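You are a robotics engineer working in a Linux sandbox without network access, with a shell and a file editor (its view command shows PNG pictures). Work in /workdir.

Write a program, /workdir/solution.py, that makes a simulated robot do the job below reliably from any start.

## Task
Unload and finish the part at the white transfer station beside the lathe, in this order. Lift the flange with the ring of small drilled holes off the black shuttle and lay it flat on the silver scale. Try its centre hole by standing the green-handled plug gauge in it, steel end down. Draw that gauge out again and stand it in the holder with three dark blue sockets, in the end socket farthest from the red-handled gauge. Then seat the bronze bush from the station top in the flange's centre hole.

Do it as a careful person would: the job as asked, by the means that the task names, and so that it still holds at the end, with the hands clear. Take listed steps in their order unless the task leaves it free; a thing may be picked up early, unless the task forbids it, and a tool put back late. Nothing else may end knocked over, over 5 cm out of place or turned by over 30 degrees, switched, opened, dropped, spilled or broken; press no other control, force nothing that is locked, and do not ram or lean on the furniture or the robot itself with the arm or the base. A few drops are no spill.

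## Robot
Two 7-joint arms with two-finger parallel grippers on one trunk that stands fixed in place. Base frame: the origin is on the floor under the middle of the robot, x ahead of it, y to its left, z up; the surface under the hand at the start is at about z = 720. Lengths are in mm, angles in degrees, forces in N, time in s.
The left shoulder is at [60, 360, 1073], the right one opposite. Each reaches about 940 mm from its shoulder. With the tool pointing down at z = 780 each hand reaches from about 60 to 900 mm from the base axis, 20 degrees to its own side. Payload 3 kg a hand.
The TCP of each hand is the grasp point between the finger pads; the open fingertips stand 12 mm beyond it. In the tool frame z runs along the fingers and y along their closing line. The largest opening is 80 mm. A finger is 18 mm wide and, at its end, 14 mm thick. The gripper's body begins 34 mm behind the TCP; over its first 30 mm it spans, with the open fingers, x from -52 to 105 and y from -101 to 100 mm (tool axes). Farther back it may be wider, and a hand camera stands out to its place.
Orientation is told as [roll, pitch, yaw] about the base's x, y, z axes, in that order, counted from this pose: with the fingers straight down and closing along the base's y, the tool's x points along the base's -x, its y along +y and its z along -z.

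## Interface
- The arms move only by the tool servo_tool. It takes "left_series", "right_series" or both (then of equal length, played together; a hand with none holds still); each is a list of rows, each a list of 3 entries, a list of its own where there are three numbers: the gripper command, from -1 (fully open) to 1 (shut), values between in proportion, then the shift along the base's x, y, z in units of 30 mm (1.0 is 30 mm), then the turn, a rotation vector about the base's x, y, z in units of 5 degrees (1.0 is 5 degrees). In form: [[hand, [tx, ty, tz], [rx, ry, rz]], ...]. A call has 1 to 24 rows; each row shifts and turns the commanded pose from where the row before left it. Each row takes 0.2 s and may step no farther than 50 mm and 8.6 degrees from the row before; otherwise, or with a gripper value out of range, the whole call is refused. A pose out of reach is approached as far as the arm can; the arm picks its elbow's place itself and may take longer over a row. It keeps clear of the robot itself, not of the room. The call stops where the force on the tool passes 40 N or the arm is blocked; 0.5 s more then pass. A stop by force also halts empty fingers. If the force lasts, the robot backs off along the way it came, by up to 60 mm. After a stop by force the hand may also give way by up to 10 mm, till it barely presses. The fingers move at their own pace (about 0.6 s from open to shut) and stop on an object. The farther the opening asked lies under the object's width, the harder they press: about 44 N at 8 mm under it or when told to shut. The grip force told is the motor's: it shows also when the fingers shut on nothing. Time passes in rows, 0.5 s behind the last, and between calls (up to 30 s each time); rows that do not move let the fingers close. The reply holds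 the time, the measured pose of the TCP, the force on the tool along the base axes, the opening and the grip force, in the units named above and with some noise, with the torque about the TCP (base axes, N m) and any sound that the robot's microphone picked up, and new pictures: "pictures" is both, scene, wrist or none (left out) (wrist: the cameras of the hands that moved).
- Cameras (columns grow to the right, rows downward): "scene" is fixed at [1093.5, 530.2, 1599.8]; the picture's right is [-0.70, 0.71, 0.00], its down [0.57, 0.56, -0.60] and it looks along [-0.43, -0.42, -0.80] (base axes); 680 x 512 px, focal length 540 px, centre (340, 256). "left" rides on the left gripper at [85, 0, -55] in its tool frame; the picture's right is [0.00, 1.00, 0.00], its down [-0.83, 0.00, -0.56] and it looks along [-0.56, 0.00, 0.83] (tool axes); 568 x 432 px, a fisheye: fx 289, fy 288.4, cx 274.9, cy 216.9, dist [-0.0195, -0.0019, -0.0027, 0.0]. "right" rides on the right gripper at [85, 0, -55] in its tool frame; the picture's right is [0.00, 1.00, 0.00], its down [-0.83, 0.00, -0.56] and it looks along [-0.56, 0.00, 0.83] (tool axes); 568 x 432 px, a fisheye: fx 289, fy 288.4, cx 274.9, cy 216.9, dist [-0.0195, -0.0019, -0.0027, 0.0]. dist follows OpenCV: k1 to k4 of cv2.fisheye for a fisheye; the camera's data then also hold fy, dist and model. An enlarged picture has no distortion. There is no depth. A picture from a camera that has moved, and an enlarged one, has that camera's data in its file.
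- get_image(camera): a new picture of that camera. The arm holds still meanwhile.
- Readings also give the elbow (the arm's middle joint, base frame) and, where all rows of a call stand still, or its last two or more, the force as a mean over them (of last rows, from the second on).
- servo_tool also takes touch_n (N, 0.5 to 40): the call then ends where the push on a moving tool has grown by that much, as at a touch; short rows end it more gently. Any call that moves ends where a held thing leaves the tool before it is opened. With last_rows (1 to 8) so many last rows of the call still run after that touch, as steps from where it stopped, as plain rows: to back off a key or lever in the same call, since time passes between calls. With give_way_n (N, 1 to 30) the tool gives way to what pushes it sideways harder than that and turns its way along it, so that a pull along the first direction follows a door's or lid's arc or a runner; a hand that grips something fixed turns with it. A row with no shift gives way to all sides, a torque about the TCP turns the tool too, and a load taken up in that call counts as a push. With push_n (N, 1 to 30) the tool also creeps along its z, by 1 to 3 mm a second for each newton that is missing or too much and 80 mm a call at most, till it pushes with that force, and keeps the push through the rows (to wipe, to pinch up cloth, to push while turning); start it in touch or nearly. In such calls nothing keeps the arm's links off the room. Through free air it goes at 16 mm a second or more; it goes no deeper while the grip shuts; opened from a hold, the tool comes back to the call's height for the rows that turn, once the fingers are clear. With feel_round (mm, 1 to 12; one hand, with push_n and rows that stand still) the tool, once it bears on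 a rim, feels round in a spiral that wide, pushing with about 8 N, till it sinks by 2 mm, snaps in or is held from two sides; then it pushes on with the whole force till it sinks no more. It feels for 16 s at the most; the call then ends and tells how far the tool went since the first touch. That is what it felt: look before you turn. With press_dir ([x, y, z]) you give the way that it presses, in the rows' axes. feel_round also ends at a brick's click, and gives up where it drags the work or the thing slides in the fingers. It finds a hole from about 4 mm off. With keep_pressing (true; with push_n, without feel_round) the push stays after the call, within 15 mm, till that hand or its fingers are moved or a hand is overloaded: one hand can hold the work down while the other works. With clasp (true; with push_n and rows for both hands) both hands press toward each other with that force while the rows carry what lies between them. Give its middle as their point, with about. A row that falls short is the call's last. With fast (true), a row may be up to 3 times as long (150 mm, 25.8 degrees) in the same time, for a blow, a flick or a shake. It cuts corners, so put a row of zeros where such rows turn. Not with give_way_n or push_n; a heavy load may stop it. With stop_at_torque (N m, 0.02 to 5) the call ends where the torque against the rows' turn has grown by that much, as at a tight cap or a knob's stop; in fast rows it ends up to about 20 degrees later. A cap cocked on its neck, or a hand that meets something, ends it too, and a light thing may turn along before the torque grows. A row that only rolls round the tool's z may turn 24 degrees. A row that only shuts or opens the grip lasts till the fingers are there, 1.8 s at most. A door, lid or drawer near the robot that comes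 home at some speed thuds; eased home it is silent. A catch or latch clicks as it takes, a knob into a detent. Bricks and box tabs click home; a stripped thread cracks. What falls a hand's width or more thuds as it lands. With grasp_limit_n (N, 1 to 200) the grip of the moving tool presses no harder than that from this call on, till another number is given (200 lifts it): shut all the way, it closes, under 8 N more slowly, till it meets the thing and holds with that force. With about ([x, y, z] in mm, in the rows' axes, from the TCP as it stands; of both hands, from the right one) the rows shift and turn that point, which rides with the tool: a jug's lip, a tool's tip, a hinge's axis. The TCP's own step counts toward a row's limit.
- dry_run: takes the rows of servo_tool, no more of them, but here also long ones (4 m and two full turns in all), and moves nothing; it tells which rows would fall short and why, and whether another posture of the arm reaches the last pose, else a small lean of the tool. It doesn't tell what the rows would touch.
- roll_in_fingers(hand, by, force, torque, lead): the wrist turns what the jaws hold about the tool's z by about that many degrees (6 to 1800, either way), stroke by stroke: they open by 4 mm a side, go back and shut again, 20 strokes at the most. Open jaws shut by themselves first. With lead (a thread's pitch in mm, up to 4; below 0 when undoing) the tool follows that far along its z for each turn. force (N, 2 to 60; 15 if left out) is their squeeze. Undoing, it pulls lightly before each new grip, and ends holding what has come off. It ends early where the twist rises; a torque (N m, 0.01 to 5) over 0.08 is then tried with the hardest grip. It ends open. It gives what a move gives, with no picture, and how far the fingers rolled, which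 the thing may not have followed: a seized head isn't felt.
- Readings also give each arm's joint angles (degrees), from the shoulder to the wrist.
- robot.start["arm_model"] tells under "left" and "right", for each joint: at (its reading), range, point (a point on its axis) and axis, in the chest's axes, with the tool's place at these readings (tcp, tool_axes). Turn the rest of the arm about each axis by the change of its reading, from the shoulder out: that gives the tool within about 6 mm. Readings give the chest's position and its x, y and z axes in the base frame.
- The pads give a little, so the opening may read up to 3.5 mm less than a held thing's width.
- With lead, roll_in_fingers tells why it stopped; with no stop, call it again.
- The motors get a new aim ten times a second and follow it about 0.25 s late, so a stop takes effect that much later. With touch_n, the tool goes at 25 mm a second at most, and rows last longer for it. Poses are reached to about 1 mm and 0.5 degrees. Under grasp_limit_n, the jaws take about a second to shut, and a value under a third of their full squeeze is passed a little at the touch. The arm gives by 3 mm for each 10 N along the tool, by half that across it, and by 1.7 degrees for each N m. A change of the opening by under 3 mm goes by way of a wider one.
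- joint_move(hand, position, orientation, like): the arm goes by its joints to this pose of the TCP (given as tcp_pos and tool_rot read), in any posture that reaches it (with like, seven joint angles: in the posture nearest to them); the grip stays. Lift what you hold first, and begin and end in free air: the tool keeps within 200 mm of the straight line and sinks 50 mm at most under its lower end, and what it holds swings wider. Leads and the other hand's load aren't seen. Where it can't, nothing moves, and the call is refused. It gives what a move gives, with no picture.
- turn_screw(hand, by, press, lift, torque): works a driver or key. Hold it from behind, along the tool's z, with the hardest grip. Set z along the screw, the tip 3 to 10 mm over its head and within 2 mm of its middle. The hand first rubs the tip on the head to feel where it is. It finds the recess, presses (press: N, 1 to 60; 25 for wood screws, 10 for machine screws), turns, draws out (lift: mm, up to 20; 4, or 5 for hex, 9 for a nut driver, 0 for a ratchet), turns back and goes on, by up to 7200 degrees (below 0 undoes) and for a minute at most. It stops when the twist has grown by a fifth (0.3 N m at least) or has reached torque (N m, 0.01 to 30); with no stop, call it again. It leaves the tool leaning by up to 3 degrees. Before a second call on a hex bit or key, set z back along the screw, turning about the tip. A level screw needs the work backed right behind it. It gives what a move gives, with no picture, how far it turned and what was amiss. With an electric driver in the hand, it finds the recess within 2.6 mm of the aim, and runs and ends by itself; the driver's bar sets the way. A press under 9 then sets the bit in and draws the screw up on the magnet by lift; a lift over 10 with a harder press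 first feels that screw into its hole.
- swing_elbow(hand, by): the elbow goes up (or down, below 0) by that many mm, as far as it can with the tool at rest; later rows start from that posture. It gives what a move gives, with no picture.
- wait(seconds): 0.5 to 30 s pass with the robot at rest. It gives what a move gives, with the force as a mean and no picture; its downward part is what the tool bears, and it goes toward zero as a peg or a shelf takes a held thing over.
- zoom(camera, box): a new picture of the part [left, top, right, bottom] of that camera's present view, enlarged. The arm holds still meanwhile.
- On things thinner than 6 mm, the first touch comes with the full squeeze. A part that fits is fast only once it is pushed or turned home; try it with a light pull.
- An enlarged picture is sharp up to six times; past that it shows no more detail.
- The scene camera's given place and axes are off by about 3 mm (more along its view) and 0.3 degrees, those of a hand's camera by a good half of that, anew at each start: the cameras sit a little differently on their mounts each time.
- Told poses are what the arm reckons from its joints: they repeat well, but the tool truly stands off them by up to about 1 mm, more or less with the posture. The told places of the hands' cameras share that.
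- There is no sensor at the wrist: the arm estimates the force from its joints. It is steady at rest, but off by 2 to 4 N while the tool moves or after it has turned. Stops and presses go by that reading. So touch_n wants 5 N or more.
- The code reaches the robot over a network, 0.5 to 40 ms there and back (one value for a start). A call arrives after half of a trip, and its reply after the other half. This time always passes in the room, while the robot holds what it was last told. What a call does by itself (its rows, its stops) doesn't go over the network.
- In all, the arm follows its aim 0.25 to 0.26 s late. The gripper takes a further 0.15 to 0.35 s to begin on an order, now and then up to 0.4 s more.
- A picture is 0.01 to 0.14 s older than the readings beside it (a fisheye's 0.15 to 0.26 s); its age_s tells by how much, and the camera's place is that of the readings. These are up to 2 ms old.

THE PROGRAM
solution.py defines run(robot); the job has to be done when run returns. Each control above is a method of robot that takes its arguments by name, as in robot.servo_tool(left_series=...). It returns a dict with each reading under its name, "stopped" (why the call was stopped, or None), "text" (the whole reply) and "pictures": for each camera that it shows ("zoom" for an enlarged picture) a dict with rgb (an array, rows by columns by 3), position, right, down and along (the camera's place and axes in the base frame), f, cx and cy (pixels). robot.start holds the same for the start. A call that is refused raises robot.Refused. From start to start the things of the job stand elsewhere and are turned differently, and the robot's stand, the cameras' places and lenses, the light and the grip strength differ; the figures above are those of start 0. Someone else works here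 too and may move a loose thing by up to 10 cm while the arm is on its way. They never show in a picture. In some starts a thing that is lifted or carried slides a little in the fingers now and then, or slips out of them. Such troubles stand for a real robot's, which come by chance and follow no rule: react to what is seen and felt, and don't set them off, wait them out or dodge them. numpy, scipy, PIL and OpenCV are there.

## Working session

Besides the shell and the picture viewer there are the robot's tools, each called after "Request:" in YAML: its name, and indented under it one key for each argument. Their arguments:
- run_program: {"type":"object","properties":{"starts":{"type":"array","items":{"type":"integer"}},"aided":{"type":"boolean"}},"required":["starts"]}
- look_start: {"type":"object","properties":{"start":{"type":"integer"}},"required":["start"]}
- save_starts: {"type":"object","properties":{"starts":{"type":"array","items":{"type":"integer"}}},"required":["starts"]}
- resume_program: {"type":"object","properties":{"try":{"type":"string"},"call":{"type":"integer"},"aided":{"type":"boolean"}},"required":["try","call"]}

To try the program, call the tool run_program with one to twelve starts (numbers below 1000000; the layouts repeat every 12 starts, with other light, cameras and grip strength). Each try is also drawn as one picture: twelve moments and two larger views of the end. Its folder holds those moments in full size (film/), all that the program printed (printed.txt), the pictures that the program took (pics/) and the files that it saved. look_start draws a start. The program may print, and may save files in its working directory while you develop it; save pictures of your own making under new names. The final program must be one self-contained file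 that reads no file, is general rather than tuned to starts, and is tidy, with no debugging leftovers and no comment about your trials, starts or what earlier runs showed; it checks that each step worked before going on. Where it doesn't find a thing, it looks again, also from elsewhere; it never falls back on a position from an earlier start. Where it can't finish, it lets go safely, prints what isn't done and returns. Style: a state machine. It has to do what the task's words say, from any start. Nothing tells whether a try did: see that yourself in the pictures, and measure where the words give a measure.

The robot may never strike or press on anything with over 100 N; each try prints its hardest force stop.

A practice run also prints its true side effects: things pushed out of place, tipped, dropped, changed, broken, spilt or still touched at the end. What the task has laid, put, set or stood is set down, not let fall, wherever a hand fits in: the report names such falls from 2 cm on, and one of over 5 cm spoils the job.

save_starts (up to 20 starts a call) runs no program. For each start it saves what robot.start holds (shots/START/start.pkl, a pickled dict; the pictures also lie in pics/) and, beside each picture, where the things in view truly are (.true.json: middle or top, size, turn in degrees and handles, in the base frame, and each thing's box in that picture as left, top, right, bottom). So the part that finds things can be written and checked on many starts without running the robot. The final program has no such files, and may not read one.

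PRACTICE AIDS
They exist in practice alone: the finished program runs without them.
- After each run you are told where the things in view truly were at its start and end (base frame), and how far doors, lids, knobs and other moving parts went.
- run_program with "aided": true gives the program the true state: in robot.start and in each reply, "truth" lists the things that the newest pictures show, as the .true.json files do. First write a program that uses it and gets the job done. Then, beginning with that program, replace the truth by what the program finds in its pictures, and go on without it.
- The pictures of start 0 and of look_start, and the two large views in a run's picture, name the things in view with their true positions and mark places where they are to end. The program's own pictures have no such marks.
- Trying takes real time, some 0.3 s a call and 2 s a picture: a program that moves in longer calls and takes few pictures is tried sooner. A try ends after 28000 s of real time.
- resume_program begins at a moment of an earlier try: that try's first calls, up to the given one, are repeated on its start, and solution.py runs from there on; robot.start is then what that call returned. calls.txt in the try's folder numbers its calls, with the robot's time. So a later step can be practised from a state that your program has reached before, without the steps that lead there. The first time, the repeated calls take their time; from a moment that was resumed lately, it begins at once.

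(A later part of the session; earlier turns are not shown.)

View /workdir/runs/008_start9/film.png

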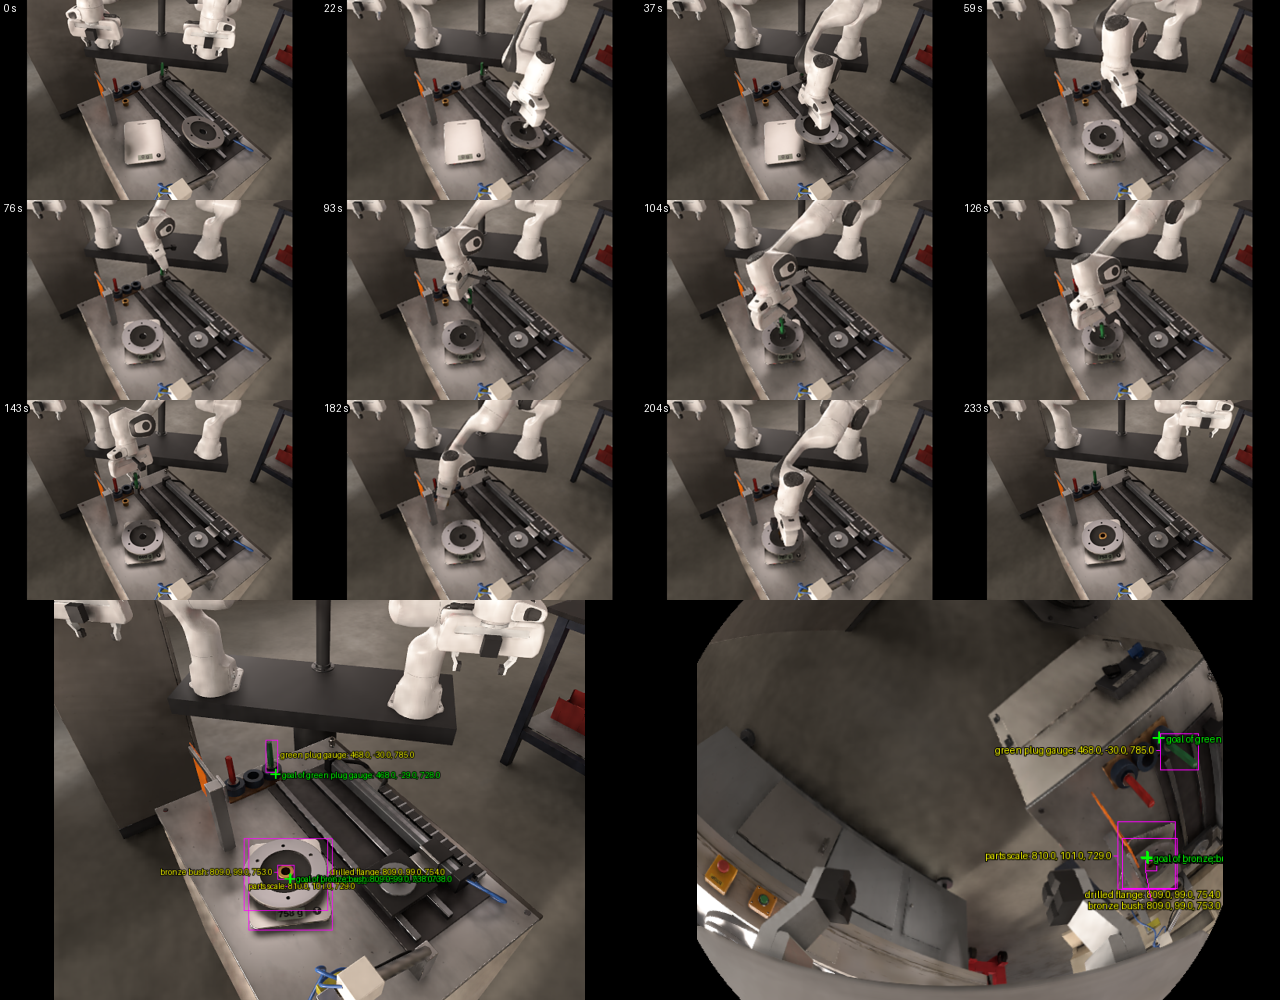

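Request:
run_program:
  starts: [0,1,2,3,4,5,6,7,8,10,11,21]
  aided: true

```text
start 0: the program ran to its end; ended at 395 s after 241 calls; force stops 2, the hardest at 43 N; side effects: none; picture: runs/009_start0/film.png
truly, at the start (base frame, mm): drilled flange middle [806.0, 382.0, 798.0], turned -45.0 degrees; parts scale middle [904.0, 144.0, 729.0], turned -105.0 degrees; green plug gauge middle [605.0, -26.0, 777.0], turned 162.0 degrees; drilled flange bore top [809.0, 379.0, 783.0], turned 11.0 degrees; left gauge socket top [515.0, -51.0, 728.0], turned -45.0 degrees; bronze bush middle [744.0, -181.0, 734.0], turned 104.0 degrees; red plug gauge middle [597.0, -133.0, 785.0], turned -46.0 degrees; gauge holder middle [556.0, -92.0, 736.0], turned -45.0 degrees; socket middle [345.0, 91.0, 734.0], turned -45.0 degrees
truly, at the end (base frame, mm): drilled flange middle [878.0, 146.0, 754.0], turned -108.0 degrees; parts scale middle [904.0, 144.0, 729.0], turned -105.0 degrees; green plug gauge middle [515.0, -51.0, 785.0], turned -94.0 degrees; drilled flange bore top [878.0, 146.0, 738.0], turned -53.0 degrees; left gauge socket top [515.0, -51.0, 728.0], turned -45.0 degrees; bronze bush middle [878.0, 146.0, 753.0], turned -86.0 degrees
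truly, parts that move: parts scale tare button slides from 0 (shut) to 2 (open) mm: -0 at the start, -0 to -0 on the way, -0 at the end; shuttle slides from 0 (shut) to 340 (open) mm: 0 at the start, 0 to 0 on the way, 0 at the end; shuttle valve turns from -40 (shut) to 40 (open) degrees: -40 at the start, -40 to -40 on the way, -40 at the end; station air cock turns from 0 (shut) to 90 (open) degrees: 90 at the start, 90 to 90 on the way, 90 at the end
4, -186] room 21 (0.2s)
    hold #211 [-1.6 -0.4 31.2 -0.7 25.6 -0.3] bush [735.4 146.5 847. ] tilt 7.1 err [ 1.4 -0.5 -0. ] true tilt 8 [0.73, 0.98]
    route left [883, 148, 820, 0, 22, -196] room 22 (0.0s)
== #212 t=339 cpu=39 align [bush -> flange] left at [ 883.7  147.2  820.2    0.    21.8 -195.7] w 35.0
    hold #214 [-0.4 -1.5 30.7 -0.5 22.7 -0.3] bush [882.6 145.8 803.6] tilt 1.0 err [ 0.6 -2.2  0.6] true tilt 2 [0.65, 0.99]
    inspect #215 flange [879.4 147.  754.2] tilt 1.6 err [ 0.4 -1.   0.2] true tilt 0 [0.66, 0.66]
    hold #219 [-0.3 -1.5 30.7 -0.5 22.7 -0.3] bush [879.  146.7 783.3] tilt 0.1 err [ 1.  -2.3  0.3] true tilt 1 [0.98, 0.98]
    inspect #220 flange [880.  146.3 754.8] tilt 1.1 err [ 1.  -1.7  0.8] true tilt 0 [0.79, 0.78]
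== #224 t=346 cpu=40 lower [bush -> flange] left at [ 880.7  148.2  800.4   -0.5   22.6 -196.1] w 35.0
      #225 left {'touch_n': 10.0} [881.5, 148.1, 795.6] [-0.5, 22.6, 163.9] F [-0.2, -0.7, -1.0] w 35.0 stopped in row 6 (left hand): the force on the tool changed by as much as was asked; the commanded p 
      #226 left {'push_n': 10, 'press_dir': [0, 0, -1], 'feel_round': 5} [878.8, 144.9, 778.8] [0.0, 21.0, 162.7] F [-2.4, -1.0, 0.4] w 35.0 stopped in row 6 (left hand): the force on the tool passed its limit at 40 N (the readings are from  ['the left tool went since the first touch: [-2.4, -3.1, -16.4]']
      #227 left {'touch_n': 10.0} [879.3, 145.1, 778.8] [0.0, 21.1, 162.7] F [0.4, 0.3, 0.5] w 35.0 stopped in row 4 (left hand): the force on the tool changed by as much as was asked; the commanded p 
== #227 t=366 cpu=40 release [bush -> flange] left at [ 879.3  145.1  778.8    0.    21.1 -197.3] w 35.0
== #228 t=367 cpu=40 press_home [bush -> flange] left at [ 879.2  145.1  778.8    0.    21.1 -197.3] w 55.9
      #232 left {'touch_n': 14} [876.5, 147.9, 782.0] [-0.1, 21.4, 162.8] F [-1.2, -1.0, 1.1] w 12.2 stopped in row 13 (left hand): the force on the tool changed by as much as was asked; the commanded  
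== #234 t=379 cpu=40 verify [bush -> flange] left at [ 876.5  147.6  826.2   -0.1   21.4 -197.2] w 79.8
    inspect #237 bush [879.2 143.9 753.8] tilt 0.0 err [ 1.2 -2.1  0.8] true tilt 0 [0.93, 1.0]
Done: seat the bush in the flange.
== #237 t=381 cpu=40 finish [bush -> flange] left at [ 876.5  147.6  826.2   -0.1   21.4 -197.2] w 79.8
    route left [779, 150, 999, 2, 4, -43] [812, 165, 975, 0, 0, -17] room 18 (0.2s)
    route left [430, 450, 1083, 0, 0, 0] room 22 (0.0s)
The job is done.
cpu 41

start 1: the program ran to its end; ended at 328 s after 219 calls; force stops 0; side effects: none; picture: runs/009_start1/film.png
truly, at the start (base frame, mm): drilled flange middle [840.0, 149.0, 798.0], turned -90.0 degrees; parts scale middle [783.0, -131.0, 729.0], turned -16.0 degrees; green plug gauge middle [324.0, 179.0, 777.0], turned 142.0 degrees; drilled flange bore top [840.0, 145.0, 783.0], turned -34.0 degrees; left gauge socket top [360.0, 95.0, 728.0], turned -90.0 degrees; bronze bush middle [437.0, -7.0, 734.0], turned 111.0 degrees; red plug gauge middle [360.0, -23.0, 785.0], turned -90.0 degrees; socket middle [340.0, 318.0, 734.0], turned -90.0 degrees; gauge holder middle [360.0, 37.0, 736.0], turned -90.0 degrees
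truly, at the end (base frame, mm): drilled flange middle [784.0, -125.0, 754.0], turned -124.0 degrees; parts scale middle [783.0, -131.0, 729.0], turned -16.0 degrees; green plug gauge middle [360.0, 94.0, 785.0], turned 89.0 degrees; drilled flange bore top [784.0, -125.0, 738.0], turned -69.0 degrees; left gauge socket top [360.0, 95.0, 728.0], turned -90.0 degrees; bronze bush middle [784.0, -125.0, 753.0], turned 175.0 degrees; socket middle [340.0, 318.0, 734.0], turned -90.0 degrees
truly, parts that move: shuttle slides from 0 (shut) to 340 (open) mm: 0 at the start, 0 to 0 on the way, 0 at the end; parts scale tare button slides from 0 (shut) to 2 (open) mm: -0 at the start, -0 to -0 on the way, -0 at the end; shuttle valve turns from -40 (shut) to 40 (open) degrees: -40 at the start, -40 to -40 on the way, -40 at the end; station air cock turns from 0 (shut) to 90 (open) degrees: 90 at the start, 90 to 90 on the way, 90 at the end
83, -130, 821, 0, 24, 114] room 18 (0.0s)
== #188 t=280 cpu=34 align [bush -> flange] right at [ 783.  -129.8  820.2   -0.5   24.   113.8] w 35.1
    hold #190 [-0.1  0.7 31.  -0.  20.  -0. ] bush [ 784.2 -130.4  803.2] tilt 4.0 err [0.2 1.6 0.2] true tilt 4 [0.89, 0.89]
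    inspect #191 flange [ 784.6 -129.   754.9] tilt 1.4 err [0.6 1.  0.9] true tilt 0 [0.62, 0.61]
    hold #197 [ 0.4  0.8 31.   0.  20.  -0. ] bush [ 785.1 -130.1  784. ] tilt 0.0 err [0.1 0.9 0. ] true tilt 0 [0.92, 0.92]
    inspect #198 flange [ 784.7 -129.1  754.8] tilt 0.2 err [0.7 0.9 0.8] true tilt 0 [0.73, 0.73]
== #202 t=289 cpu=36 lower [bush -> flange] right at [ 784.1 -128.8  801.1    0.    20.   114.1] w 35.1
      #203 right {'touch_n': 10.0} [783.9, -129.0, 794.9] [-0.4, 20.1, 113.9] F [0.6, 0.2, 1.7] w 35.1 stopped in row 6 (right hand): the force on the tool changed by as much as was asked; the commanded  
      TRUTH moved drilled flange [784.0, -130.0, 754.0] -> [782.0, -125.0, 754.0] tilt 0
      #204 right {'push_n': 10, 'press_dir': [0, 0, -1], 'feel_round': 5} [782.0, -124.1, 778.4] [0.1, 19.7, 113.8] F [-1.3, 1.7, 2.4] w 35.1 stopped in row 6 (right hand): it sank and bears again, or is held from two sides; the commanded pos ['the right tool went since the first touch: [-2.4, 4.6, -16.5]']
      #205 right {'touch_n': 10.0} [782.1, -124.1, 778.4] [0.1, 19.7, 113.8] F [0.9, -0.7, -0.2] w 35.1 stopped in row 4 (right hand): the force on the tool changed by as much as was asked; the commanded  
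== #205 t=304 cpu=36 release [bush -> flange] right at [ 782.1 -124.1  778.4    0.1   19.7  113.8] w 35.1
== #206 t=305 cpu=36 press_home [bush -> flange] right at [ 782.  -124.   778.5    0.1   19.7  113.8] w 55.9
      #210 right {'touch_n': 14} [784.1, -124.7, 781.4] [0.1, 19.7, 113.8] F [-0.1, 0.2, -0.4] w 12.7 stopped in row 13 (right hand): the force on the tool changed by as much as was asked; the commanded 
== #212 t=316 cpu=36 verify [bush -> flange] right at [ 783.4 -125.6  825.6    0.1   19.7  113.8] w 79.4
    review #214: bush [ 784.5 -123.6  753.8] tilt 0.0 err [0.5 1.4 0.8] true tilt 0 g0.6
    inspect #215 bush [ 784.5 -123.1  753.8] tilt 0.0 err [0.5 1.9 0.8] true tilt 0 [0.85, 0.96]
Done: seat the bush in the flange.
== #215 t=318 cpu=36 finish [bush -> flange] right at [ 783.4 -125.6  825.6    0.1   19.7  113.8] w 79.4
    route right [785, -124, 975, 0, 0, 114] room 36 (0.0s)
    route right [430, -450, 1083, 0, 0, 0] room 36 (0.0s)
The job is done.
cpu 37

start 2: the program ran to its end; ended at 557 s after 440 calls; force stops 0; side effects: flange is still touched; bush is still touched; picture: runs/009_start2/film.png
truly, at the start (base frame, mm): drilled flange middle [840.0, 49.0, 798.0], turned -90.0 degrees; parts scale middle [797.0, -194.0, 729.0], turned -5.0 degrees; green plug gauge middle [381.0, 72.0, 777.0], turned -24.0 degrees; drilled flange bore top [840.0, 45.0, 783.0], turned -34.0 degrees; left gauge socket top [360.0, -25.0, 728.0], turned -90.0 degrees; bronze bush middle [435.0, -110.0, 734.0], turned 123.0 degrees; red plug gauge middle [360.0, -142.0, 785.0], turned -90.0 degrees; gauge holder middle [360.0, -83.0, 736.0], turned -90.0 degrees; socket middle [340.0, 198.0, 734.0], turned -90.0 degrees
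truly, at the end (base frame, mm): drilled flange middle [792.0, -166.0, 754.0], turned -116.0 degrees; parts scale middle [797.0, -194.0, 729.0], turned -5.0 degrees; green plug gauge middle [360.0, -25.0, 785.0], turned 57.0 degrees; drilled flange bore top [792.0, -166.0, 738.0], turned -61.0 degrees; left gauge socket top [360.0, -25.0, 728.0], turned -90.0 degrees; bronze bush middle [790.0, -154.0, 781.0], turned -163.0 degrees; parts scale tare button middle [845.0, -284.0, 739.0], slid to -0.0 (shut 0.0, open 2.0); shuttle middle [840.0, 50.0, 757.0], slid to 0.0 (shut 0.0, open 340.0); red plug gauge middle [360.0, -142.0, 785.0], turned -90.0 degrees; socket middle [340.0, 198.0, 734.0], turned -90.0 degrees; gauge holder middle [360.0, -83.0, 736.0], turned -90.0 degrees
truly, parts that move: shuttle slides from 0 (shut) to 340 (open) mm: 0 at the start, 0 to 0 on the way, 0 at the end; parts scale tare button slides from 0 (shut) to 2 (open) mm: -0 at the start, -0 to -0 on the way, -0 at the end; shuttle valve turns from -40 (shut) to 40 (open) degrees: -40 at the start, -40 to -40 on the way, -40 at the end; station air cock turns from 0 (shut) to 90 (open) degrees: 90 at the start, 90 to 90 on the way, 90 at the end
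t 2.3 err [  3.5 -10.5 -11.9] true tilt 85 [np.float64(0.15), np.float64(0.18)]
    inspect #406 flange [ 792.2 -165.1  754.1] tilt 2.8 err [0.2 0.9 0.1] true tilt 0 [0.78, 0.78]
    hold #411 [  0.6   0.4  28.3 -12.1  39.9  -7.6] bush [ 792.5 -164.2  783.4] tilt 0.1 err [  3.5 -11.2 -11.6] true tilt 82 [np.float64(0.24), np.float64(0.23)]
    inspect #412 flange [ 792.3 -165.5  753.9] tilt 2.2 err [ 0.3  0.5 -0.1] true tilt 0 [0.85, 0.84]
== #417 t=537 cpu=57 lower [bush -> flange] right at [ 792.4 -164.4  796.8  -12.    40.1   91.9] w 35.3
      #418 right {'touch_n': 10.0} [792.4, -164.5, 783.8] [-12.0, 40.1, 91.9] F [1.3, -3.0, 1.7] w 35.3 stopped in row 9 (right hand): the force on the tool changed by as much as was asked; the commanded  
Setback while going to seat the bush in the flange: the bush does not go down.
== #418 t=539 cpu=57 recover [bush -> flange] right at [ 792.4 -164.5  783.8  -12.    40.1   91.9] w 35.3
== #419 t=541 cpu=57 carry [bush -> flange] right at [ 792.2 -164.6  827.9  -12.2   40.1   91.4] w 35.3
    route right [792, -165, 817, -13, 38, 92] room 23 (0.0s)
    hold #423 [  0.6   0.4  28.3 -12.1  39.9  -7.6] bush [ 792.3 -165.4  808.2] tilt 1.6 err [  3.3 -11.4 -10.8] true tilt 84 [np.float64(0.17), np.float64(0.18)]
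    route right [792, -166, 818, -13, 37, 92] room 23 (0.0s)
== #424 t=544 cpu=58 align [bush -> flange] right at [ 791.7 -165.7  817.6  -13.3   37.2   91. ] w 35.3
    hold #426 [  0.6   0.4  28.3 -12.1  39.9  -7.6] bush [ 792.4 -165.5  803.3] tilt 2.8 err [  3.4 -10.5 -11.7] true tilt 85 [np.float64(0.16), np.float64(0.17)]
    inspect #427 flange [ 792.4 -165.1  754.1] tilt 2.8 err [0.4 0.9 0.1] true tilt 0 [0.77, 0.77]
    hold #434 [  0.6   0.4  28.3 -12.1  39.9  -7.6] bush [ 792.1 -164.5  782.8] tilt 0.1 err [  3.1 -11.5 -11.2] true tilt 83 [np.float64(0.26), np.float64(0.27)]
    inspect #435 flange [ 792.2 -165.4  753.5] tilt 2.0 err [ 0.2  0.6 -0.5] true tilt 0 [0.85, 0.85]
== #439 t=554 cpu=59 lower [bush -> flange] right at [ 792.  -164.4  796.5  -12.    39.9   91.7] w 35.3
      #440 right {'touch_n': 10.0} [792.4, -164.8, 783.5] [-11.5, 40.0, 92.0] F [0.4, -2.4, 0.1] w 35.3 stopped in row 9 (right hand): the force on the tool changed by as much as was asked; the commanded  
Setback while going to seat the bush in the flange: the bush does not go down.
== #440 t=556 cpu=59 give_up [bush -> flange] right at [ 792.4 -164.8  783.5  -11.5   40.    92. ] w 35.3
Not done: seat the bush in the flange.
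cpu 60

start 3: the program ran to its end; ended at 426 s after 248 calls; force stops 0; side effects: none; picture: runs/009_start3/film.png
truly, at the start (base frame, mm): drilled flange middle [771.0, 346.0, 798.0], turned -45.0 degrees; parts scale middle [875.0, 97.0, 729.0], turned 8.0 degrees; green plug gauge middle [356.0, 23.0, 777.0], turned 120.0 degrees; drilled flange bore top [774.0, 343.0, 783.0], turned 11.0 degrees; left gauge socket top [480.0, -86.0, 728.0], turned -45.0 degrees; bronze bush middle [733.0, -176.0, 734.0], turned -73.0 degrees; red plug gauge middle [562.0, -168.0, 785.0], turned -46.0 degrees; gauge holder middle [521.0, -127.0, 736.0], turned -45.0 degrees; socket middle [310.0, 56.0, 734.0], turned -45.0 degrees
truly, at the end (base frame, mm): drilled flange middle [872.0, 109.0, 754.0], turned -113.0 degrees; parts scale middle [875.0, 97.0, 729.0], turned 8.0 degrees; green plug gauge middle [479.0, -86.0, 785.0], turned -28.0 degrees; drilled flange bore top [872.0, 109.0, 738.0], turned -58.0 degrees; left gauge socket top [480.0, -86.0, 728.0], turned -45.0 degrees; bronze bush middle [869.0, 108.0, 772.0], turned -99.0 degrees; parts scale tare button middle [942.0, 19.0, 739.0], slid to -0.0 (shut 0.0, open 2.0); shuttle middle [770.0, 347.0, 757.0], slid to 0.0 (shut 0.0, open 340.0); red plug gauge middle [562.0, -168.0, 785.0], turned -46.0 degrees; gauge holder middle [521.0, -127.0, 736.0], turned -45.0 degrees
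truly, parts that move: shuttle slides from 0 (shut) to 340 (open) mm: 0 at the start, 0 to 0 on the way, 0 at the end; parts scale tare button slides from 0 (shut) to 2 (open) mm: -0 at the start, -0 to -0 on the way, -0 at the end; lathe emergency stop slides from 0 (shut) to 7 (open) mm: 0 at the start, 0 to 0 on the way, 0 at the end; station air cock turns from 0 (shut) to 90 (open) degrees: 90 at the start, 90 to 90 on the way, 90 at the end; shuttle valve turns from -40 (shut) to 40 (open) degrees: -40 at the start, -40 to -40 on the way, -40 at the end
.2  106.7  781.8    0.1   28.8 -171.6] w 56.0
      #222 left {'touch_n': 14} [857.7, 100.8, 799.7] [0.1, 29.0, -171.5] F [-0.7, -1.4, 1.5] w 11.8 stopped in row 6 (left hand): the force on the tool changed by as much as was asked; the commanded p 
== #224 t=365 cpu=33 verify [bush -> flange] left at [ 856.6  101.3  843.7    0.2   29.  -171.5] w 79.5
    review #226: flange [868.5 107.9 751.4] tilt 0.5 err [-3.5 -1.1 -2.6] true tilt 0 g0.7
    review #226: now missing {'bush'}
Setback while going to seat the bush in the flange: the bush is not where it was seen.
== #227 t=367 cpu=35 recover [bush -> flange] left at [ 856.6  101.3  843.7    0.2   29.  -171.5] w 79.5
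== #229 t=372 cpu=35 locate [bush -> flange] left at [ 856.7  102.   888.8    0.2   29.  -171.5] w 79.5
    route left [730, 92, 1024, 3, 11, -63] [798, 128, 975, 0, 0, -21] room 23 (0.2s)
    review #232: bush [867.9 105.2 753.7] tilt 0.0 err [ -1.1  -2.8 -18.3] true tilt 43 g1.1
Setback while going to seat the bush in the flange: no hand can take the bush there.
== #233 t=380 cpu=45 recover [bush -> flange] left at [796.4 128.2 973.6   0.1  -0.1 -21.7] w 79.5
== #235 t=392 cpu=45 locate [bush -> flange] left at [ 796.5  128.4 1019.5    0.1   -0.1  -21.7] w 79.5
    route left [803, 131, 975, 0, 0, -21] room 17 (0.0s)
    review #237: bush [867.  104.4 753.7] tilt 0.0 err [ -2.   -3.6 -18.3] true tilt 43 g1.1
Setback while going to seat the bush in the flange: no hand can take the bush there.
== #238 t=394 cpu=54 recover [bush -> flange] left at [801.9 130.8 973.9   0.1  -0.1 -21.7] w 79.5
== #240 t=407 cpu=54 locate [bush -> flange] left at [ 802.   131.2 1018.8    0.1   -0.1  -21.7] w 79.5
    route left [802, 130, 975, 0, 0, -21] room 13 (0.0s)
    review #242: bush [867.1 104.  753.7] tilt 0.0 err [ -1.9  -4.  -18.3] true tilt 43 g1.1
Setback while going to seat the bush in the flange: no hand can take the bush there.
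== #243 t=409 cpu=64 recover [bush -> flange] left at [800.8 130.2 973.6   0.1  -0.1 -21.7] w 79.5
== #245 t=422 cpu=64 locate [bush -> flange] left at [ 801.1  130.4 1019.6    0.1   -0.1  -21.7] w 79.5
    route left [802, 130, 975, 0, 0, -21] room 13 (0.0s)
    review #247: bush [867.3 104.5 753.7] tilt 0.0 err [ -1.7  -3.5 -18.3] true tilt 43 g1.1
Setback while going to seat the bush in the flange: no hand can take the bush there.
== #248 t=423 cpu=77 give_up [bush -> flange] left at [800.6 129.6 974.    0.1  -0.1 -21.7] w 79.5
Not done: seat the bush in the flange.
cpu 77

start 4: the program ran to its end; ended at 509 s after 328 calls; force stops 0; side effects: none; picture: runs/009_start4/film.png
truly, at the start (base frame, mm): drilled flange middle [790.0, -301.0, 798.0], turned -90.0 degrees; parts scale middle [628.0, -551.0, 729.0], turned 62.0 degrees; green plug gauge middle [335.0, -220.0, 777.0], turned 151.0 degrees; drilled flange bore top [790.0, -305.0, 783.0], turned -34.0 degrees; left gauge socket top [310.0, -364.0, 728.0], turned -90.0 degrees; bronze bush middle [444.0, -407.0, 734.0], turned 84.0 degrees; red plug gauge middle [310.0, -481.0, 785.0], turned -90.0 degrees; gauge holder middle [310.0, -422.0, 736.0], turned -90.0 degrees; socket middle [290.0, -140.0, 734.0], turned -90.0 degrees; shuttle middle [790.0, -300.0, 757.0], slid to 0.0 (shut 0.0, open 340.0); parts scale tare button middle [730.0, -543.0, 739.0], slid to -0.0 (shut 0.0, open 2.0)
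truly, at the end (base frame, mm): drilled flange middle [680.0, -531.0, 754.0], turned -105.0 degrees; parts scale middle [682.0, -526.0, 729.0], turned 61.0 degrees; green plug gauge middle [308.0, -365.0, 785.0], turned 160.0 degrees; drilled flange bore top [680.0, -531.0, 738.0], turned -50.0 degrees; left gauge socket top [309.0, -364.0, 728.0], turned -90.0 degrees; bronze bush middle [681.0, -528.0, 772.0], turned 85.0 degrees; parts scale tare button middle [783.0, -519.0, 739.0], slid to -0.0 (shut 0.0, open 2.0); shuttle middle [790.0, -300.0, 757.0], slid to -0.0 (shut 0.0, open 340.0); red plug gauge middle [310.0, -482.0, 785.0], turned -90.0 degrees
truly, parts that move: shuttle slides from 0 (shut) to 340 (open) mm: 0 at the start, 0 to 0 on the way, -0 at the end; parts scale tare button slides from 0 (shut) to 2 (open) mm: -0 at the start, -0 to -0 on the way, -0 at the end; jog handwheel turns from 0 (shut) to 360 (open) degrees: 0 at the start, 0 to 0 on the way, 0 at the end; station air cock turns from 0 (shut) to 90 (open) degrees: 90 at the start, 90 to 90 on the way, 90 at the end; shuttle valve turns from -40 (shut) to 40 (open) degrees: -40 at the start, -40 to -40 on the way, -40 at the end
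.1] w 56.0
Setback while going to seat the bush in the flange: no hand can take the bush there.
== #303 t=444 cpu=65 recover [bush -> flange] right at [ 683.2 -518.5  872.7    0.1   -8.1 -111.1] w 56.0
== #305 t=456 cpu=65 locate [bush -> flange] right at [ 682.7 -518.7  917.5    0.1   -8.1 -111.1] w 56.0
    route right [675, -545, 975, 0, 0, -111] room 16 (0.0s)
    review #307: bush [ 679.2 -529.9  768. ] tilt 41.3 err [-1.8 -1.9 -4. ] true tilt 40 g1.0
Setback while going to seat the bush in the flange: no hand can take the bush there.
== #308 t=458 cpu=73 recover [bush -> flange] right at [ 673.4 -545.9  974.3    0.5   -0.5 -111. ] w 56.0
== #310 t=470 cpu=73 locate [bush -> flange] right at [ 673.7 -546.  1019.4    0.5   -0.5 -110.9] w 56.0
    route right [677, -539, 975, 0, 0, -111] room 36 (0.0s)
    review #312: bush [ 678.8 -530.4  767.4] tilt 41.5 err [-2.2 -2.4 -4.6] true tilt 40 g1.0
Setback while going to seat the bush in the flange: no hand can take the bush there.
== #313 t=471 cpu=81 recover [bush -> flange] right at [ 675.3 -539.3  974.5    0.5   -0.5 -110.9] w 56.0
== #315 t=483 cpu=81 locate [bush -> flange] right at [ 675.9 -539.6 1019.4    0.5   -0.5 -110.9] w 56.0
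    route right [676, -539, 975, 0, 0, -111] room 36 (0.0s)
    review #317: bush [ 678.7 -530.5  765.4] tilt 41.6 err [-2.3 -2.5 -6.6] true tilt 40 g1.0
Setback while going to seat the bush in the flange: no hand can take the bush there.
== #318 t=485 cpu=89 recover [bush -> flange] right at [ 675.2 -539.9  974.2    0.5   -0.5 -110.9] w 56.0
== #320 t=496 cpu=89 locate [bush -> flange] right at [ 675.  -540.2 1019.1    0.5   -0.5 -111. ] w 56.0
    route right [676, -539, 975, 0, 0, -111] room 36 (0.0s)
    review #322: bush [ 678.8 -530.2  766.4] tilt 41.2 err [-2.2 -2.2 -5.6] true tilt 40 g1.0
Setback while going to seat the bush in the flange: no hand can take the bush there.
== #323 t=497 cpu=96 recover [bush -> flange] right at [ 675.2 -540.   974.2    0.5   -0.5 -110.9] w 56.0
== #325 t=507 cpu=96 locate [bush -> flange] right at [ 674.8 -540.7 1019.4    0.5   -0.5 -110.9] w 56.0
    route right [676, -539, 975, 0, 0, -111] room 36 (0.0s)
    review #327: bush [ 678.9 -530.1  767.1] tilt 41.4 err [-2.1 -2.1 -4.9] true tilt 40 g1.0
Setback while going to seat the bush in the flange: no hand can take the bush there.
== #328 t=509 cpu=103 give_up [bush -> flange] right at [ 674.9 -539.7  973.9    0.5   -0.5 -111. ] w 56.0
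Not done: seat the bush in the flange.
cpu 103

start 5: the program ran to its end; ended at 279 s after 142 calls; force stops 0; side effects: none; picture: runs/009_start5/film.png
truly, at the start (base frame, mm): drilled flange middle [790.0, -301.0, 798.0], turned -90.0 degrees; parts scale middle [790.0, -547.0, 729.0], turned -121.0 degrees; green plug gauge middle [375.0, -416.0, 777.0], turned -3.0 degrees; drilled flange bore top [790.0, -305.0, 783.0], turned -34.0 degrees; left gauge socket top [310.0, -375.0, 728.0], turned -90.0 degrees; bronze bush middle [303.0, -649.0, 734.0], turned 18.0 degrees; red plug gauge middle [310.0, -492.0, 785.0], turned -90.0 degrees; socket middle [290.0, -152.0, 734.0], turned -90.0 degrees; gauge holder middle [310.0, -433.0, 736.0], turned -90.0 degrees; parts scale tare button middle [688.0, -549.0, 739.0], slid to -0.0 (shut 0.0, open 2.0)
truly, at the end (base frame, mm): drilled flange middle [791.0, -546.0, 754.0], turned -82.0 degrees; parts scale middle [717.0, -528.0, 729.0], turned -125.0 degrees; green plug gauge middle [462.0, -430.0, 733.0], turned 87.0 degrees; drilled flange bore top [791.0, -546.0, 738.0], turned -27.0 degrees; left gauge socket top [310.0, -375.0, 728.0], turned -90.0 degrees; bronze bush middle [303.0, -649.0, 734.0], turned 18.0 degrees; parts scale tare button middle [615.0, -524.0, 739.0], slid to -0.0 (shut 0.0, open 2.0); gauge holder middle [310.0, -433.0, 736.0], turned -90.0 degrees; red plug gauge middle [310.0, -492.0, 785.0], turned -90.0 degrees; shuttle middle [790.0, -300.0, 757.0], slid to 0.0 (shut 0.0, open 340.0); socket middle [290.0, -152.0, 734.0], turned -90.0 degrees
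truly, parts that move: parts scale tare button slides from 0 (shut) to 2 (open) mm: -0 at the start, -0 to -0 on the way, -0 at the end; shuttle slides from 0 (shut) to 340 (open) mm: 0 at the start, 0 to 0 on the way, 0 at the end; cycle start button slides from 0 (shut) to 4 (open) mm: -0 at the start, -0 to -0 on the way, -0 at the end; work lamp key slides from 0 (shut) to 4 (open) mm: -0 at the start, -0 to -0 on the way, -0 at the end; shuttle valve turns from -40 (shut) to 40 (open) degrees: -40 at the start, -40 to -40 on the way, -40 at the end; station air cock turns from 0 (shut) to 90 (open) degrees: 90 at the start, 90 to 90 on the way, 90 at the end
hile going to stand the green gauge in the flange's centre hole: no hand can take the green gauge there.
== #122 t=241 cpu=65 recover [green gauge -> flange] right at [ 406.9 -423.3  975.1    0.2   -0.1   -6.3] w 49.5
== #124 t=252 cpu=65 locate [green gauge -> flange] right at [ 407.1 -423.4 1020.2    0.2   -0.1   -6.3] w 49.5
    route right [406, -424, 975, 0, 0, -6] room 36 (0.0s)
    review #126: green gauge [ 460.3 -430.9  739.6] tilt 94.5 err [-1.7 -0.9  6.6] true tilt 94 g1.0
    plan right hold [  0.   0.  85.   0. -50.   0.] pose [ 487.5 -434.7  737.4   -3.6   44.4  -10.2] spot [ 531.  -461.1  720. ] cost 78.1 (1.2s)
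    route right [404, -423, 975, 0, 0, -10] room 36 (0.0s)
    plan right hold [  0.   0.  85.   0. -50.   0.] pose [ 487.5 -434.7  737.4   -3.6   44.4  -10.2] spot [ 531.  -461.1  720. ] cost 78.1 (1.2s)
== #129 t=258 cpu=70 approach [green gauge -> flange] right at [ 403.9 -423.5  974.9    0.2    0.    -9.9] w 49.5
    route right [502, -419, 815, -4, 42, -10] [487, -435, 782, -4, 44, -10] room 11 (0.1s)
    review #131: green gauge [ 463.9 -430.1  732.6] tilt 93.2 err [ 1.9 -0.1 -0.4] true tilt 94 g0.5
    inspect #132 green gauge [ 464.3 -430.   732.6] tilt 93.3 err [ 2.3 -0.  -0.4] true tilt 94 [0.96, 0.96]
== #132 t=266 cpu=71 grip [green gauge -> flange] right at [ 487.1 -434.9  782.9   -3.1   44.3   -9.6] w 49.5
      #139 right {'touch_n': 10.0} [491.8, -433.6, 736.2] [-3.0, 43.6, -9.0] F [-0.5, -0.4, 1.6] w 49.5 stopped in row 8 (right hand): the force on the tool changed by as much as was asked; the commanded  
      #140 right {'touch_n': 14} [491.5, -433.5, 735.9] [-2.2, 43.4, -8.7] F [0.5, -0.2, 0.8] w 49.5 stopped in row 4 (right hand): the force on the tool changed by as much as was asked; the commanded  
Setback while going to stand the green gauge in the flange's centre hole: the fingers met something before they were round the green gauge.
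== #140 t=276 cpu=71 recover [green gauge -> flange] right at [ 491.5 -433.5  735.9   -2.2   43.4   -8.7] w 49.5
== #142 t=280 cpu=71 locate [green gauge -> flange] right at [ 492.3 -433.9  780.8   -2.4   43.4   -8.8] w 49.5
Setback while going to stand the green gauge in the flange's centre hole: no hand can take the green gauge there.
== #142 t=280 cpu=77 give_up [green gauge -> flange] right at [ 492.3 -433.9  780.8   -2.4   43.4   -8.8] w 49.5
Not done: stand the green gauge in the flange's centre hole; stand the green gauge in the holder; seat the bush in the flange.
cpu 77

start 6: the program ran to its end; ended at 306 s after 191 calls; force stops 0; side effects: bush is still touched; picture: runs/009_start6/film.png
truly, at the start (base frame, mm): drilled flange middle [771.0, 346.0, 798.0], turned -45.0 degrees; parts scale middle [882.0, 168.0, 729.0], turned 126.0 degrees; green plug gauge middle [407.0, 36.0, 777.0], turned -46.0 degrees; drilled flange bore top [774.0, 343.0, 783.0], turned 11.0 degrees; left gauge socket top [457.0, -18.0, 728.0], turned -45.0 degrees; bronze bush middle [658.0, -46.0, 734.0], turned 33.0 degrees; red plug gauge middle [540.0, -101.0, 785.0], turned -45.0 degrees; gauge holder middle [498.0, -59.0, 736.0], turned -45.0 degrees; shuttle middle [770.0, 347.0, 757.0], slid to 0.0 (shut 0.0, open 340.0)
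truly, at the end (base frame, mm): drilled flange middle [874.0, 168.0, 754.0], turned -78.0 degrees; parts scale middle [882.0, 168.0, 729.0], turned 126.0 degrees; green plug gauge middle [456.0, -18.0, 785.0], turned 178.0 degrees; drilled flange bore top [874.0, 168.0, 738.0], turned -23.0 degrees; left gauge socket top [457.0, -18.0, 728.0], turned -45.0 degrees; bronze bush middle [874.0, 169.0, 778.0], turned -176.0 degrees; parts scale tare button middle [919.0, 263.0, 739.0], slid to -0.0 (shut 0.0, open 2.0); shuttle middle [770.0, 347.0, 757.0], slid to 0.0 (shut 0.0, open 340.0); red plug gauge middle [540.0, -101.0, 785.0], turned -45.0 degrees; gauge holder middle [498.0, -59.0, 736.0], turned -45.0 degrees
truly, parts that move: shuttle slides from 0 (shut) to 340 (open) mm: 0 at the start, 0 to 0 on the way, 0 at the end; parts scale tare button slides from 0 (shut) to 2 (open) mm: -0 at the start, -0 to -0 on the way, -0 at the end; shuttle valve turns from -40 (shut) to 40 (open) degrees: -40 at the start, -40 to -40 on the way, -40 at the end; station air cock turns from 0 (shut) to 90 (open) degrees: 90 at the start, 90 to 90 on the way, 90 at the end
r [bush -> flange] left at [ 882.8  171.   788.6    9.2   11.1 -129.6] w 34.6
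== #185 t=300 cpu=29 carry [bush -> flange] left at [ 882.8  171.   788.6    9.2   11.1 -129.6] w 34.6
    route left [862, 166, 829, 10, 13, 35] [885, 171, 817, 9, 12, 48] room -92 (0.1s)
Setback while going to seat the bush in the flange: the left arm did not get through (it fell short).
== #186 t=301 cpu=29 recover [bush -> flange] left at [ 881.2  170.5  788.7    9.3   11.3 -124.8] w 34.6
== #186 t=301 cpu=29 carry [bush -> flange] left at [ 881.2  170.5  788.7    9.3   11.3 -124.8] w 34.6
    route left [862, 166, 829, 10, 13, 36] [885, 171, 817, 9, 12, 48] room -92 (0.1s)
Setback while going to seat the bush in the flange: the left arm did not get through (it fell short).
== #187 t=302 cpu=29 recover [bush -> flange] left at [ 878.8  171.2  788.9    9.1   11.1 -119.9] w 34.6
== #187 t=302 cpu=29 carry [bush -> flange] left at [ 878.8  171.2  788.9    9.1   11.1 -119.9] w 34.6
    route left [862, 166, 829, 10, 13, 36] [885, 171, 817, 9, 12, 48] room -92 (0.2s)
Setback while going to seat the bush in the flange: the left arm did not get through (it fell short).
== #188 t=303 cpu=30 recover [bush -> flange] left at [ 878.7  171.2  788.9    9.1   11.1 -119.9] w 34.6
== #188 t=303 cpu=30 carry [bush -> flange] left at [ 878.7  171.2  788.9    9.1   11.1 -119.9] w 34.6
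    route left [862, 166, 829, 10, 13, 36] [885, 171, 817, 9, 12, 48] room -92 (0.1s)
Setback while going to seat the bush in the flange: the left arm did not get through (it fell short).
== #189 t=304 cpu=30 recover [bush -> flange] left at [ 876.4  170.8  789.1    9.1   11.1 -114.9] w 34.6
== #189 t=304 cpu=30 carry [bush -> flange] left at [ 876.4  170.8  789.1    9.1   11.1 -114.9] w 34.6
    route left [862, 166, 829, 10, 13, 37] [885, 171, 817, 9, 12, 48] room -92 (0.1s)
Setback while going to seat the bush in the flange: the left arm did not get through (it fell short).
== #190 t=305 cpu=30 recover [bush -> flange] left at [ 876.2  170.8  789.4    9.1   11.1 -114. ] w 34.6
== #190 t=305 cpu=30 carry [bush -> flange] left at [ 876.2  170.8  789.4    9.1   11.1 -114. ] w 34.6
    route left [862, 166, 829, 10, 13, 37] [885, 171, 817, 9, 12, 48] room -92 (0.1s)
Setback while going to seat the bush in the flange: the left arm did not get through (it fell short).
== #191 t=306 cpu=30 give_up [bush -> flange] left at [ 874.7  170.4  792.1    9.3   11.  -109.3] w 34.6
Not done: seat the bush in the flange.
cpu 30

start 7: the program ran to its end; ended at 394 s after 300 calls; force stops 0; side effects: flange is still touched; bush is still touched; picture: runs/009_start7/film.png
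truly, at the start (base frame, mm): drilled flange middle [771.0, 346.0, 798.0], turned -45.0 degrees; parts scale middle [928.0, 151.0, 729.0], turned 129.0 degrees; green plug gauge middle [324.0, 58.0, 777.0], turned -6.0 degrees; drilled flange bore top [774.0, 343.0, 783.0], turned 11.0 degrees; left gauge socket top [468.0, -29.0, 728.0], turned -45.0 degrees; bronze bush middle [395.0, 19.0, 734.0], turned -76.0 degrees; red plug gauge middle [550.0, -112.0, 785.0], turned -45.0 degrees; shuttle middle [771.0, 347.0, 757.0], slid to 0.0 (shut 0.0, open 340.0); gauge holder middle [509.0, -70.0, 736.0], turned -45.0 degrees; socket middle [296.0, 115.0, 734.0], turned -45.0 degrees
truly, at the end (base frame, mm): drilled flange middle [883.0, 175.0, 754.0], turned -118.0 degrees; parts scale middle [928.0, 151.0, 729.0], turned 129.0 degrees; green plug gauge middle [466.0, -29.0, 785.0], turned -155.0 degrees; drilled flange bore top [883.0, 175.0, 738.0], turned -63.0 degrees; left gauge socket top [467.0, -29.0, 728.0], turned -45.0 degrees; bronze bush middle [876.0, 179.0, 789.0], turned -95.0 degrees; parts scale tare button middle [961.0, 247.0, 739.0], slid to -0.0 (shut 0.0, open 2.0); shuttle middle [771.0, 347.0, 757.0], slid to -0.0 (shut 0.0, open 340.0); red plug gauge middle [550.0, -112.0, 785.0], turned -45.0 degrees
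truly, parts that move: shuttle slides from 0 (shut) to 340 (open) mm: 0 at the start, 0 to 0 on the way, -0 at the end; parts scale tare button slides from 0 (shut) to 2 (open) mm: -0 at the start, -0 to -0 on the way, -0 at the end; station air cock turns from 0 (shut) to 90 (open) degrees: 90 at the start, 90 to 90 on the way, 90 at the end; shuttle valve turns from -40 (shut) to 40 (open) degrees: -40 at the start, -40 to -40 on the way, -40 at the end
[873.6 181.1 740.8] tilt 5.0 err [ -8.4   6.1 -13.2] true tilt 0 g2.1
    hold #278 [ -0.5   2.3  32.7 -28.   69.  -18.7] bush [873.7 184.8 814.2] tilt 5.5 err [ 0.7  3.8 -3.8] true tilt 13 [0.62, 0.62]
    route left [875, 178, 808, -27, 64, -203] room 12 (0.0s)
== #279 t=377 cpu=49 align [bush -> flange] left at [ 876.9  180.4  801.9  -28.5   64.7 -204.6] w 34.3
    hold #281 [ -0.5   1.8  32.7 -28.   69.  -18.7] bush [875.3 182.9 783.3] tilt 4.3 err [ 1.3  3.9 -3.7] true tilt 12 [0.69, 0.63]
Setback while going to seat the bush in the flange: the flange is not where it was seen.
== #282 t=377 cpu=51 recover [bush -> flange] left at [ 876.9  180.4  801.9  -28.5   64.7 -204.6] w 34.3
== #283 t=380 cpu=51 carry [bush -> flange] left at [ 876.9  180.8  843.7  -28.9   64.9 -205. ] w 34.3
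    route left [875, 179, 808, -27, 64, -203] room 12 (0.0s)
    review #285: flange [875.  180.1 744.4] tilt 4.8 err [-8.   6.1 -9.6] true tilt 0 g2.1
    hold #287 [ -0.7   2.2  32.7 -28.   69.  -18.7] bush [875.3 183.9 815.8] tilt 4.1 err [ 1.3  3.9 -3.2] true tilt 12 [0.59, 0.6]
    route left [877, 178, 812, -28, 64, -195] room 12 (0.0s)
== #288 t=385 cpu=53 align [bush -> flange] left at [ 878.8  180.   803.9  -29.4   65.  -195.5] w 34.3
    hold #290 [ -0.5   2.2  32.7 -28.   69.  -18.7] bush [877.  182.7 785.3] tilt 4.0 err [ 1.   4.7 -3.7] true tilt 12 [0.63, 0.67]
Setback while going to seat the bush in the flange: the flange is not where it was seen.
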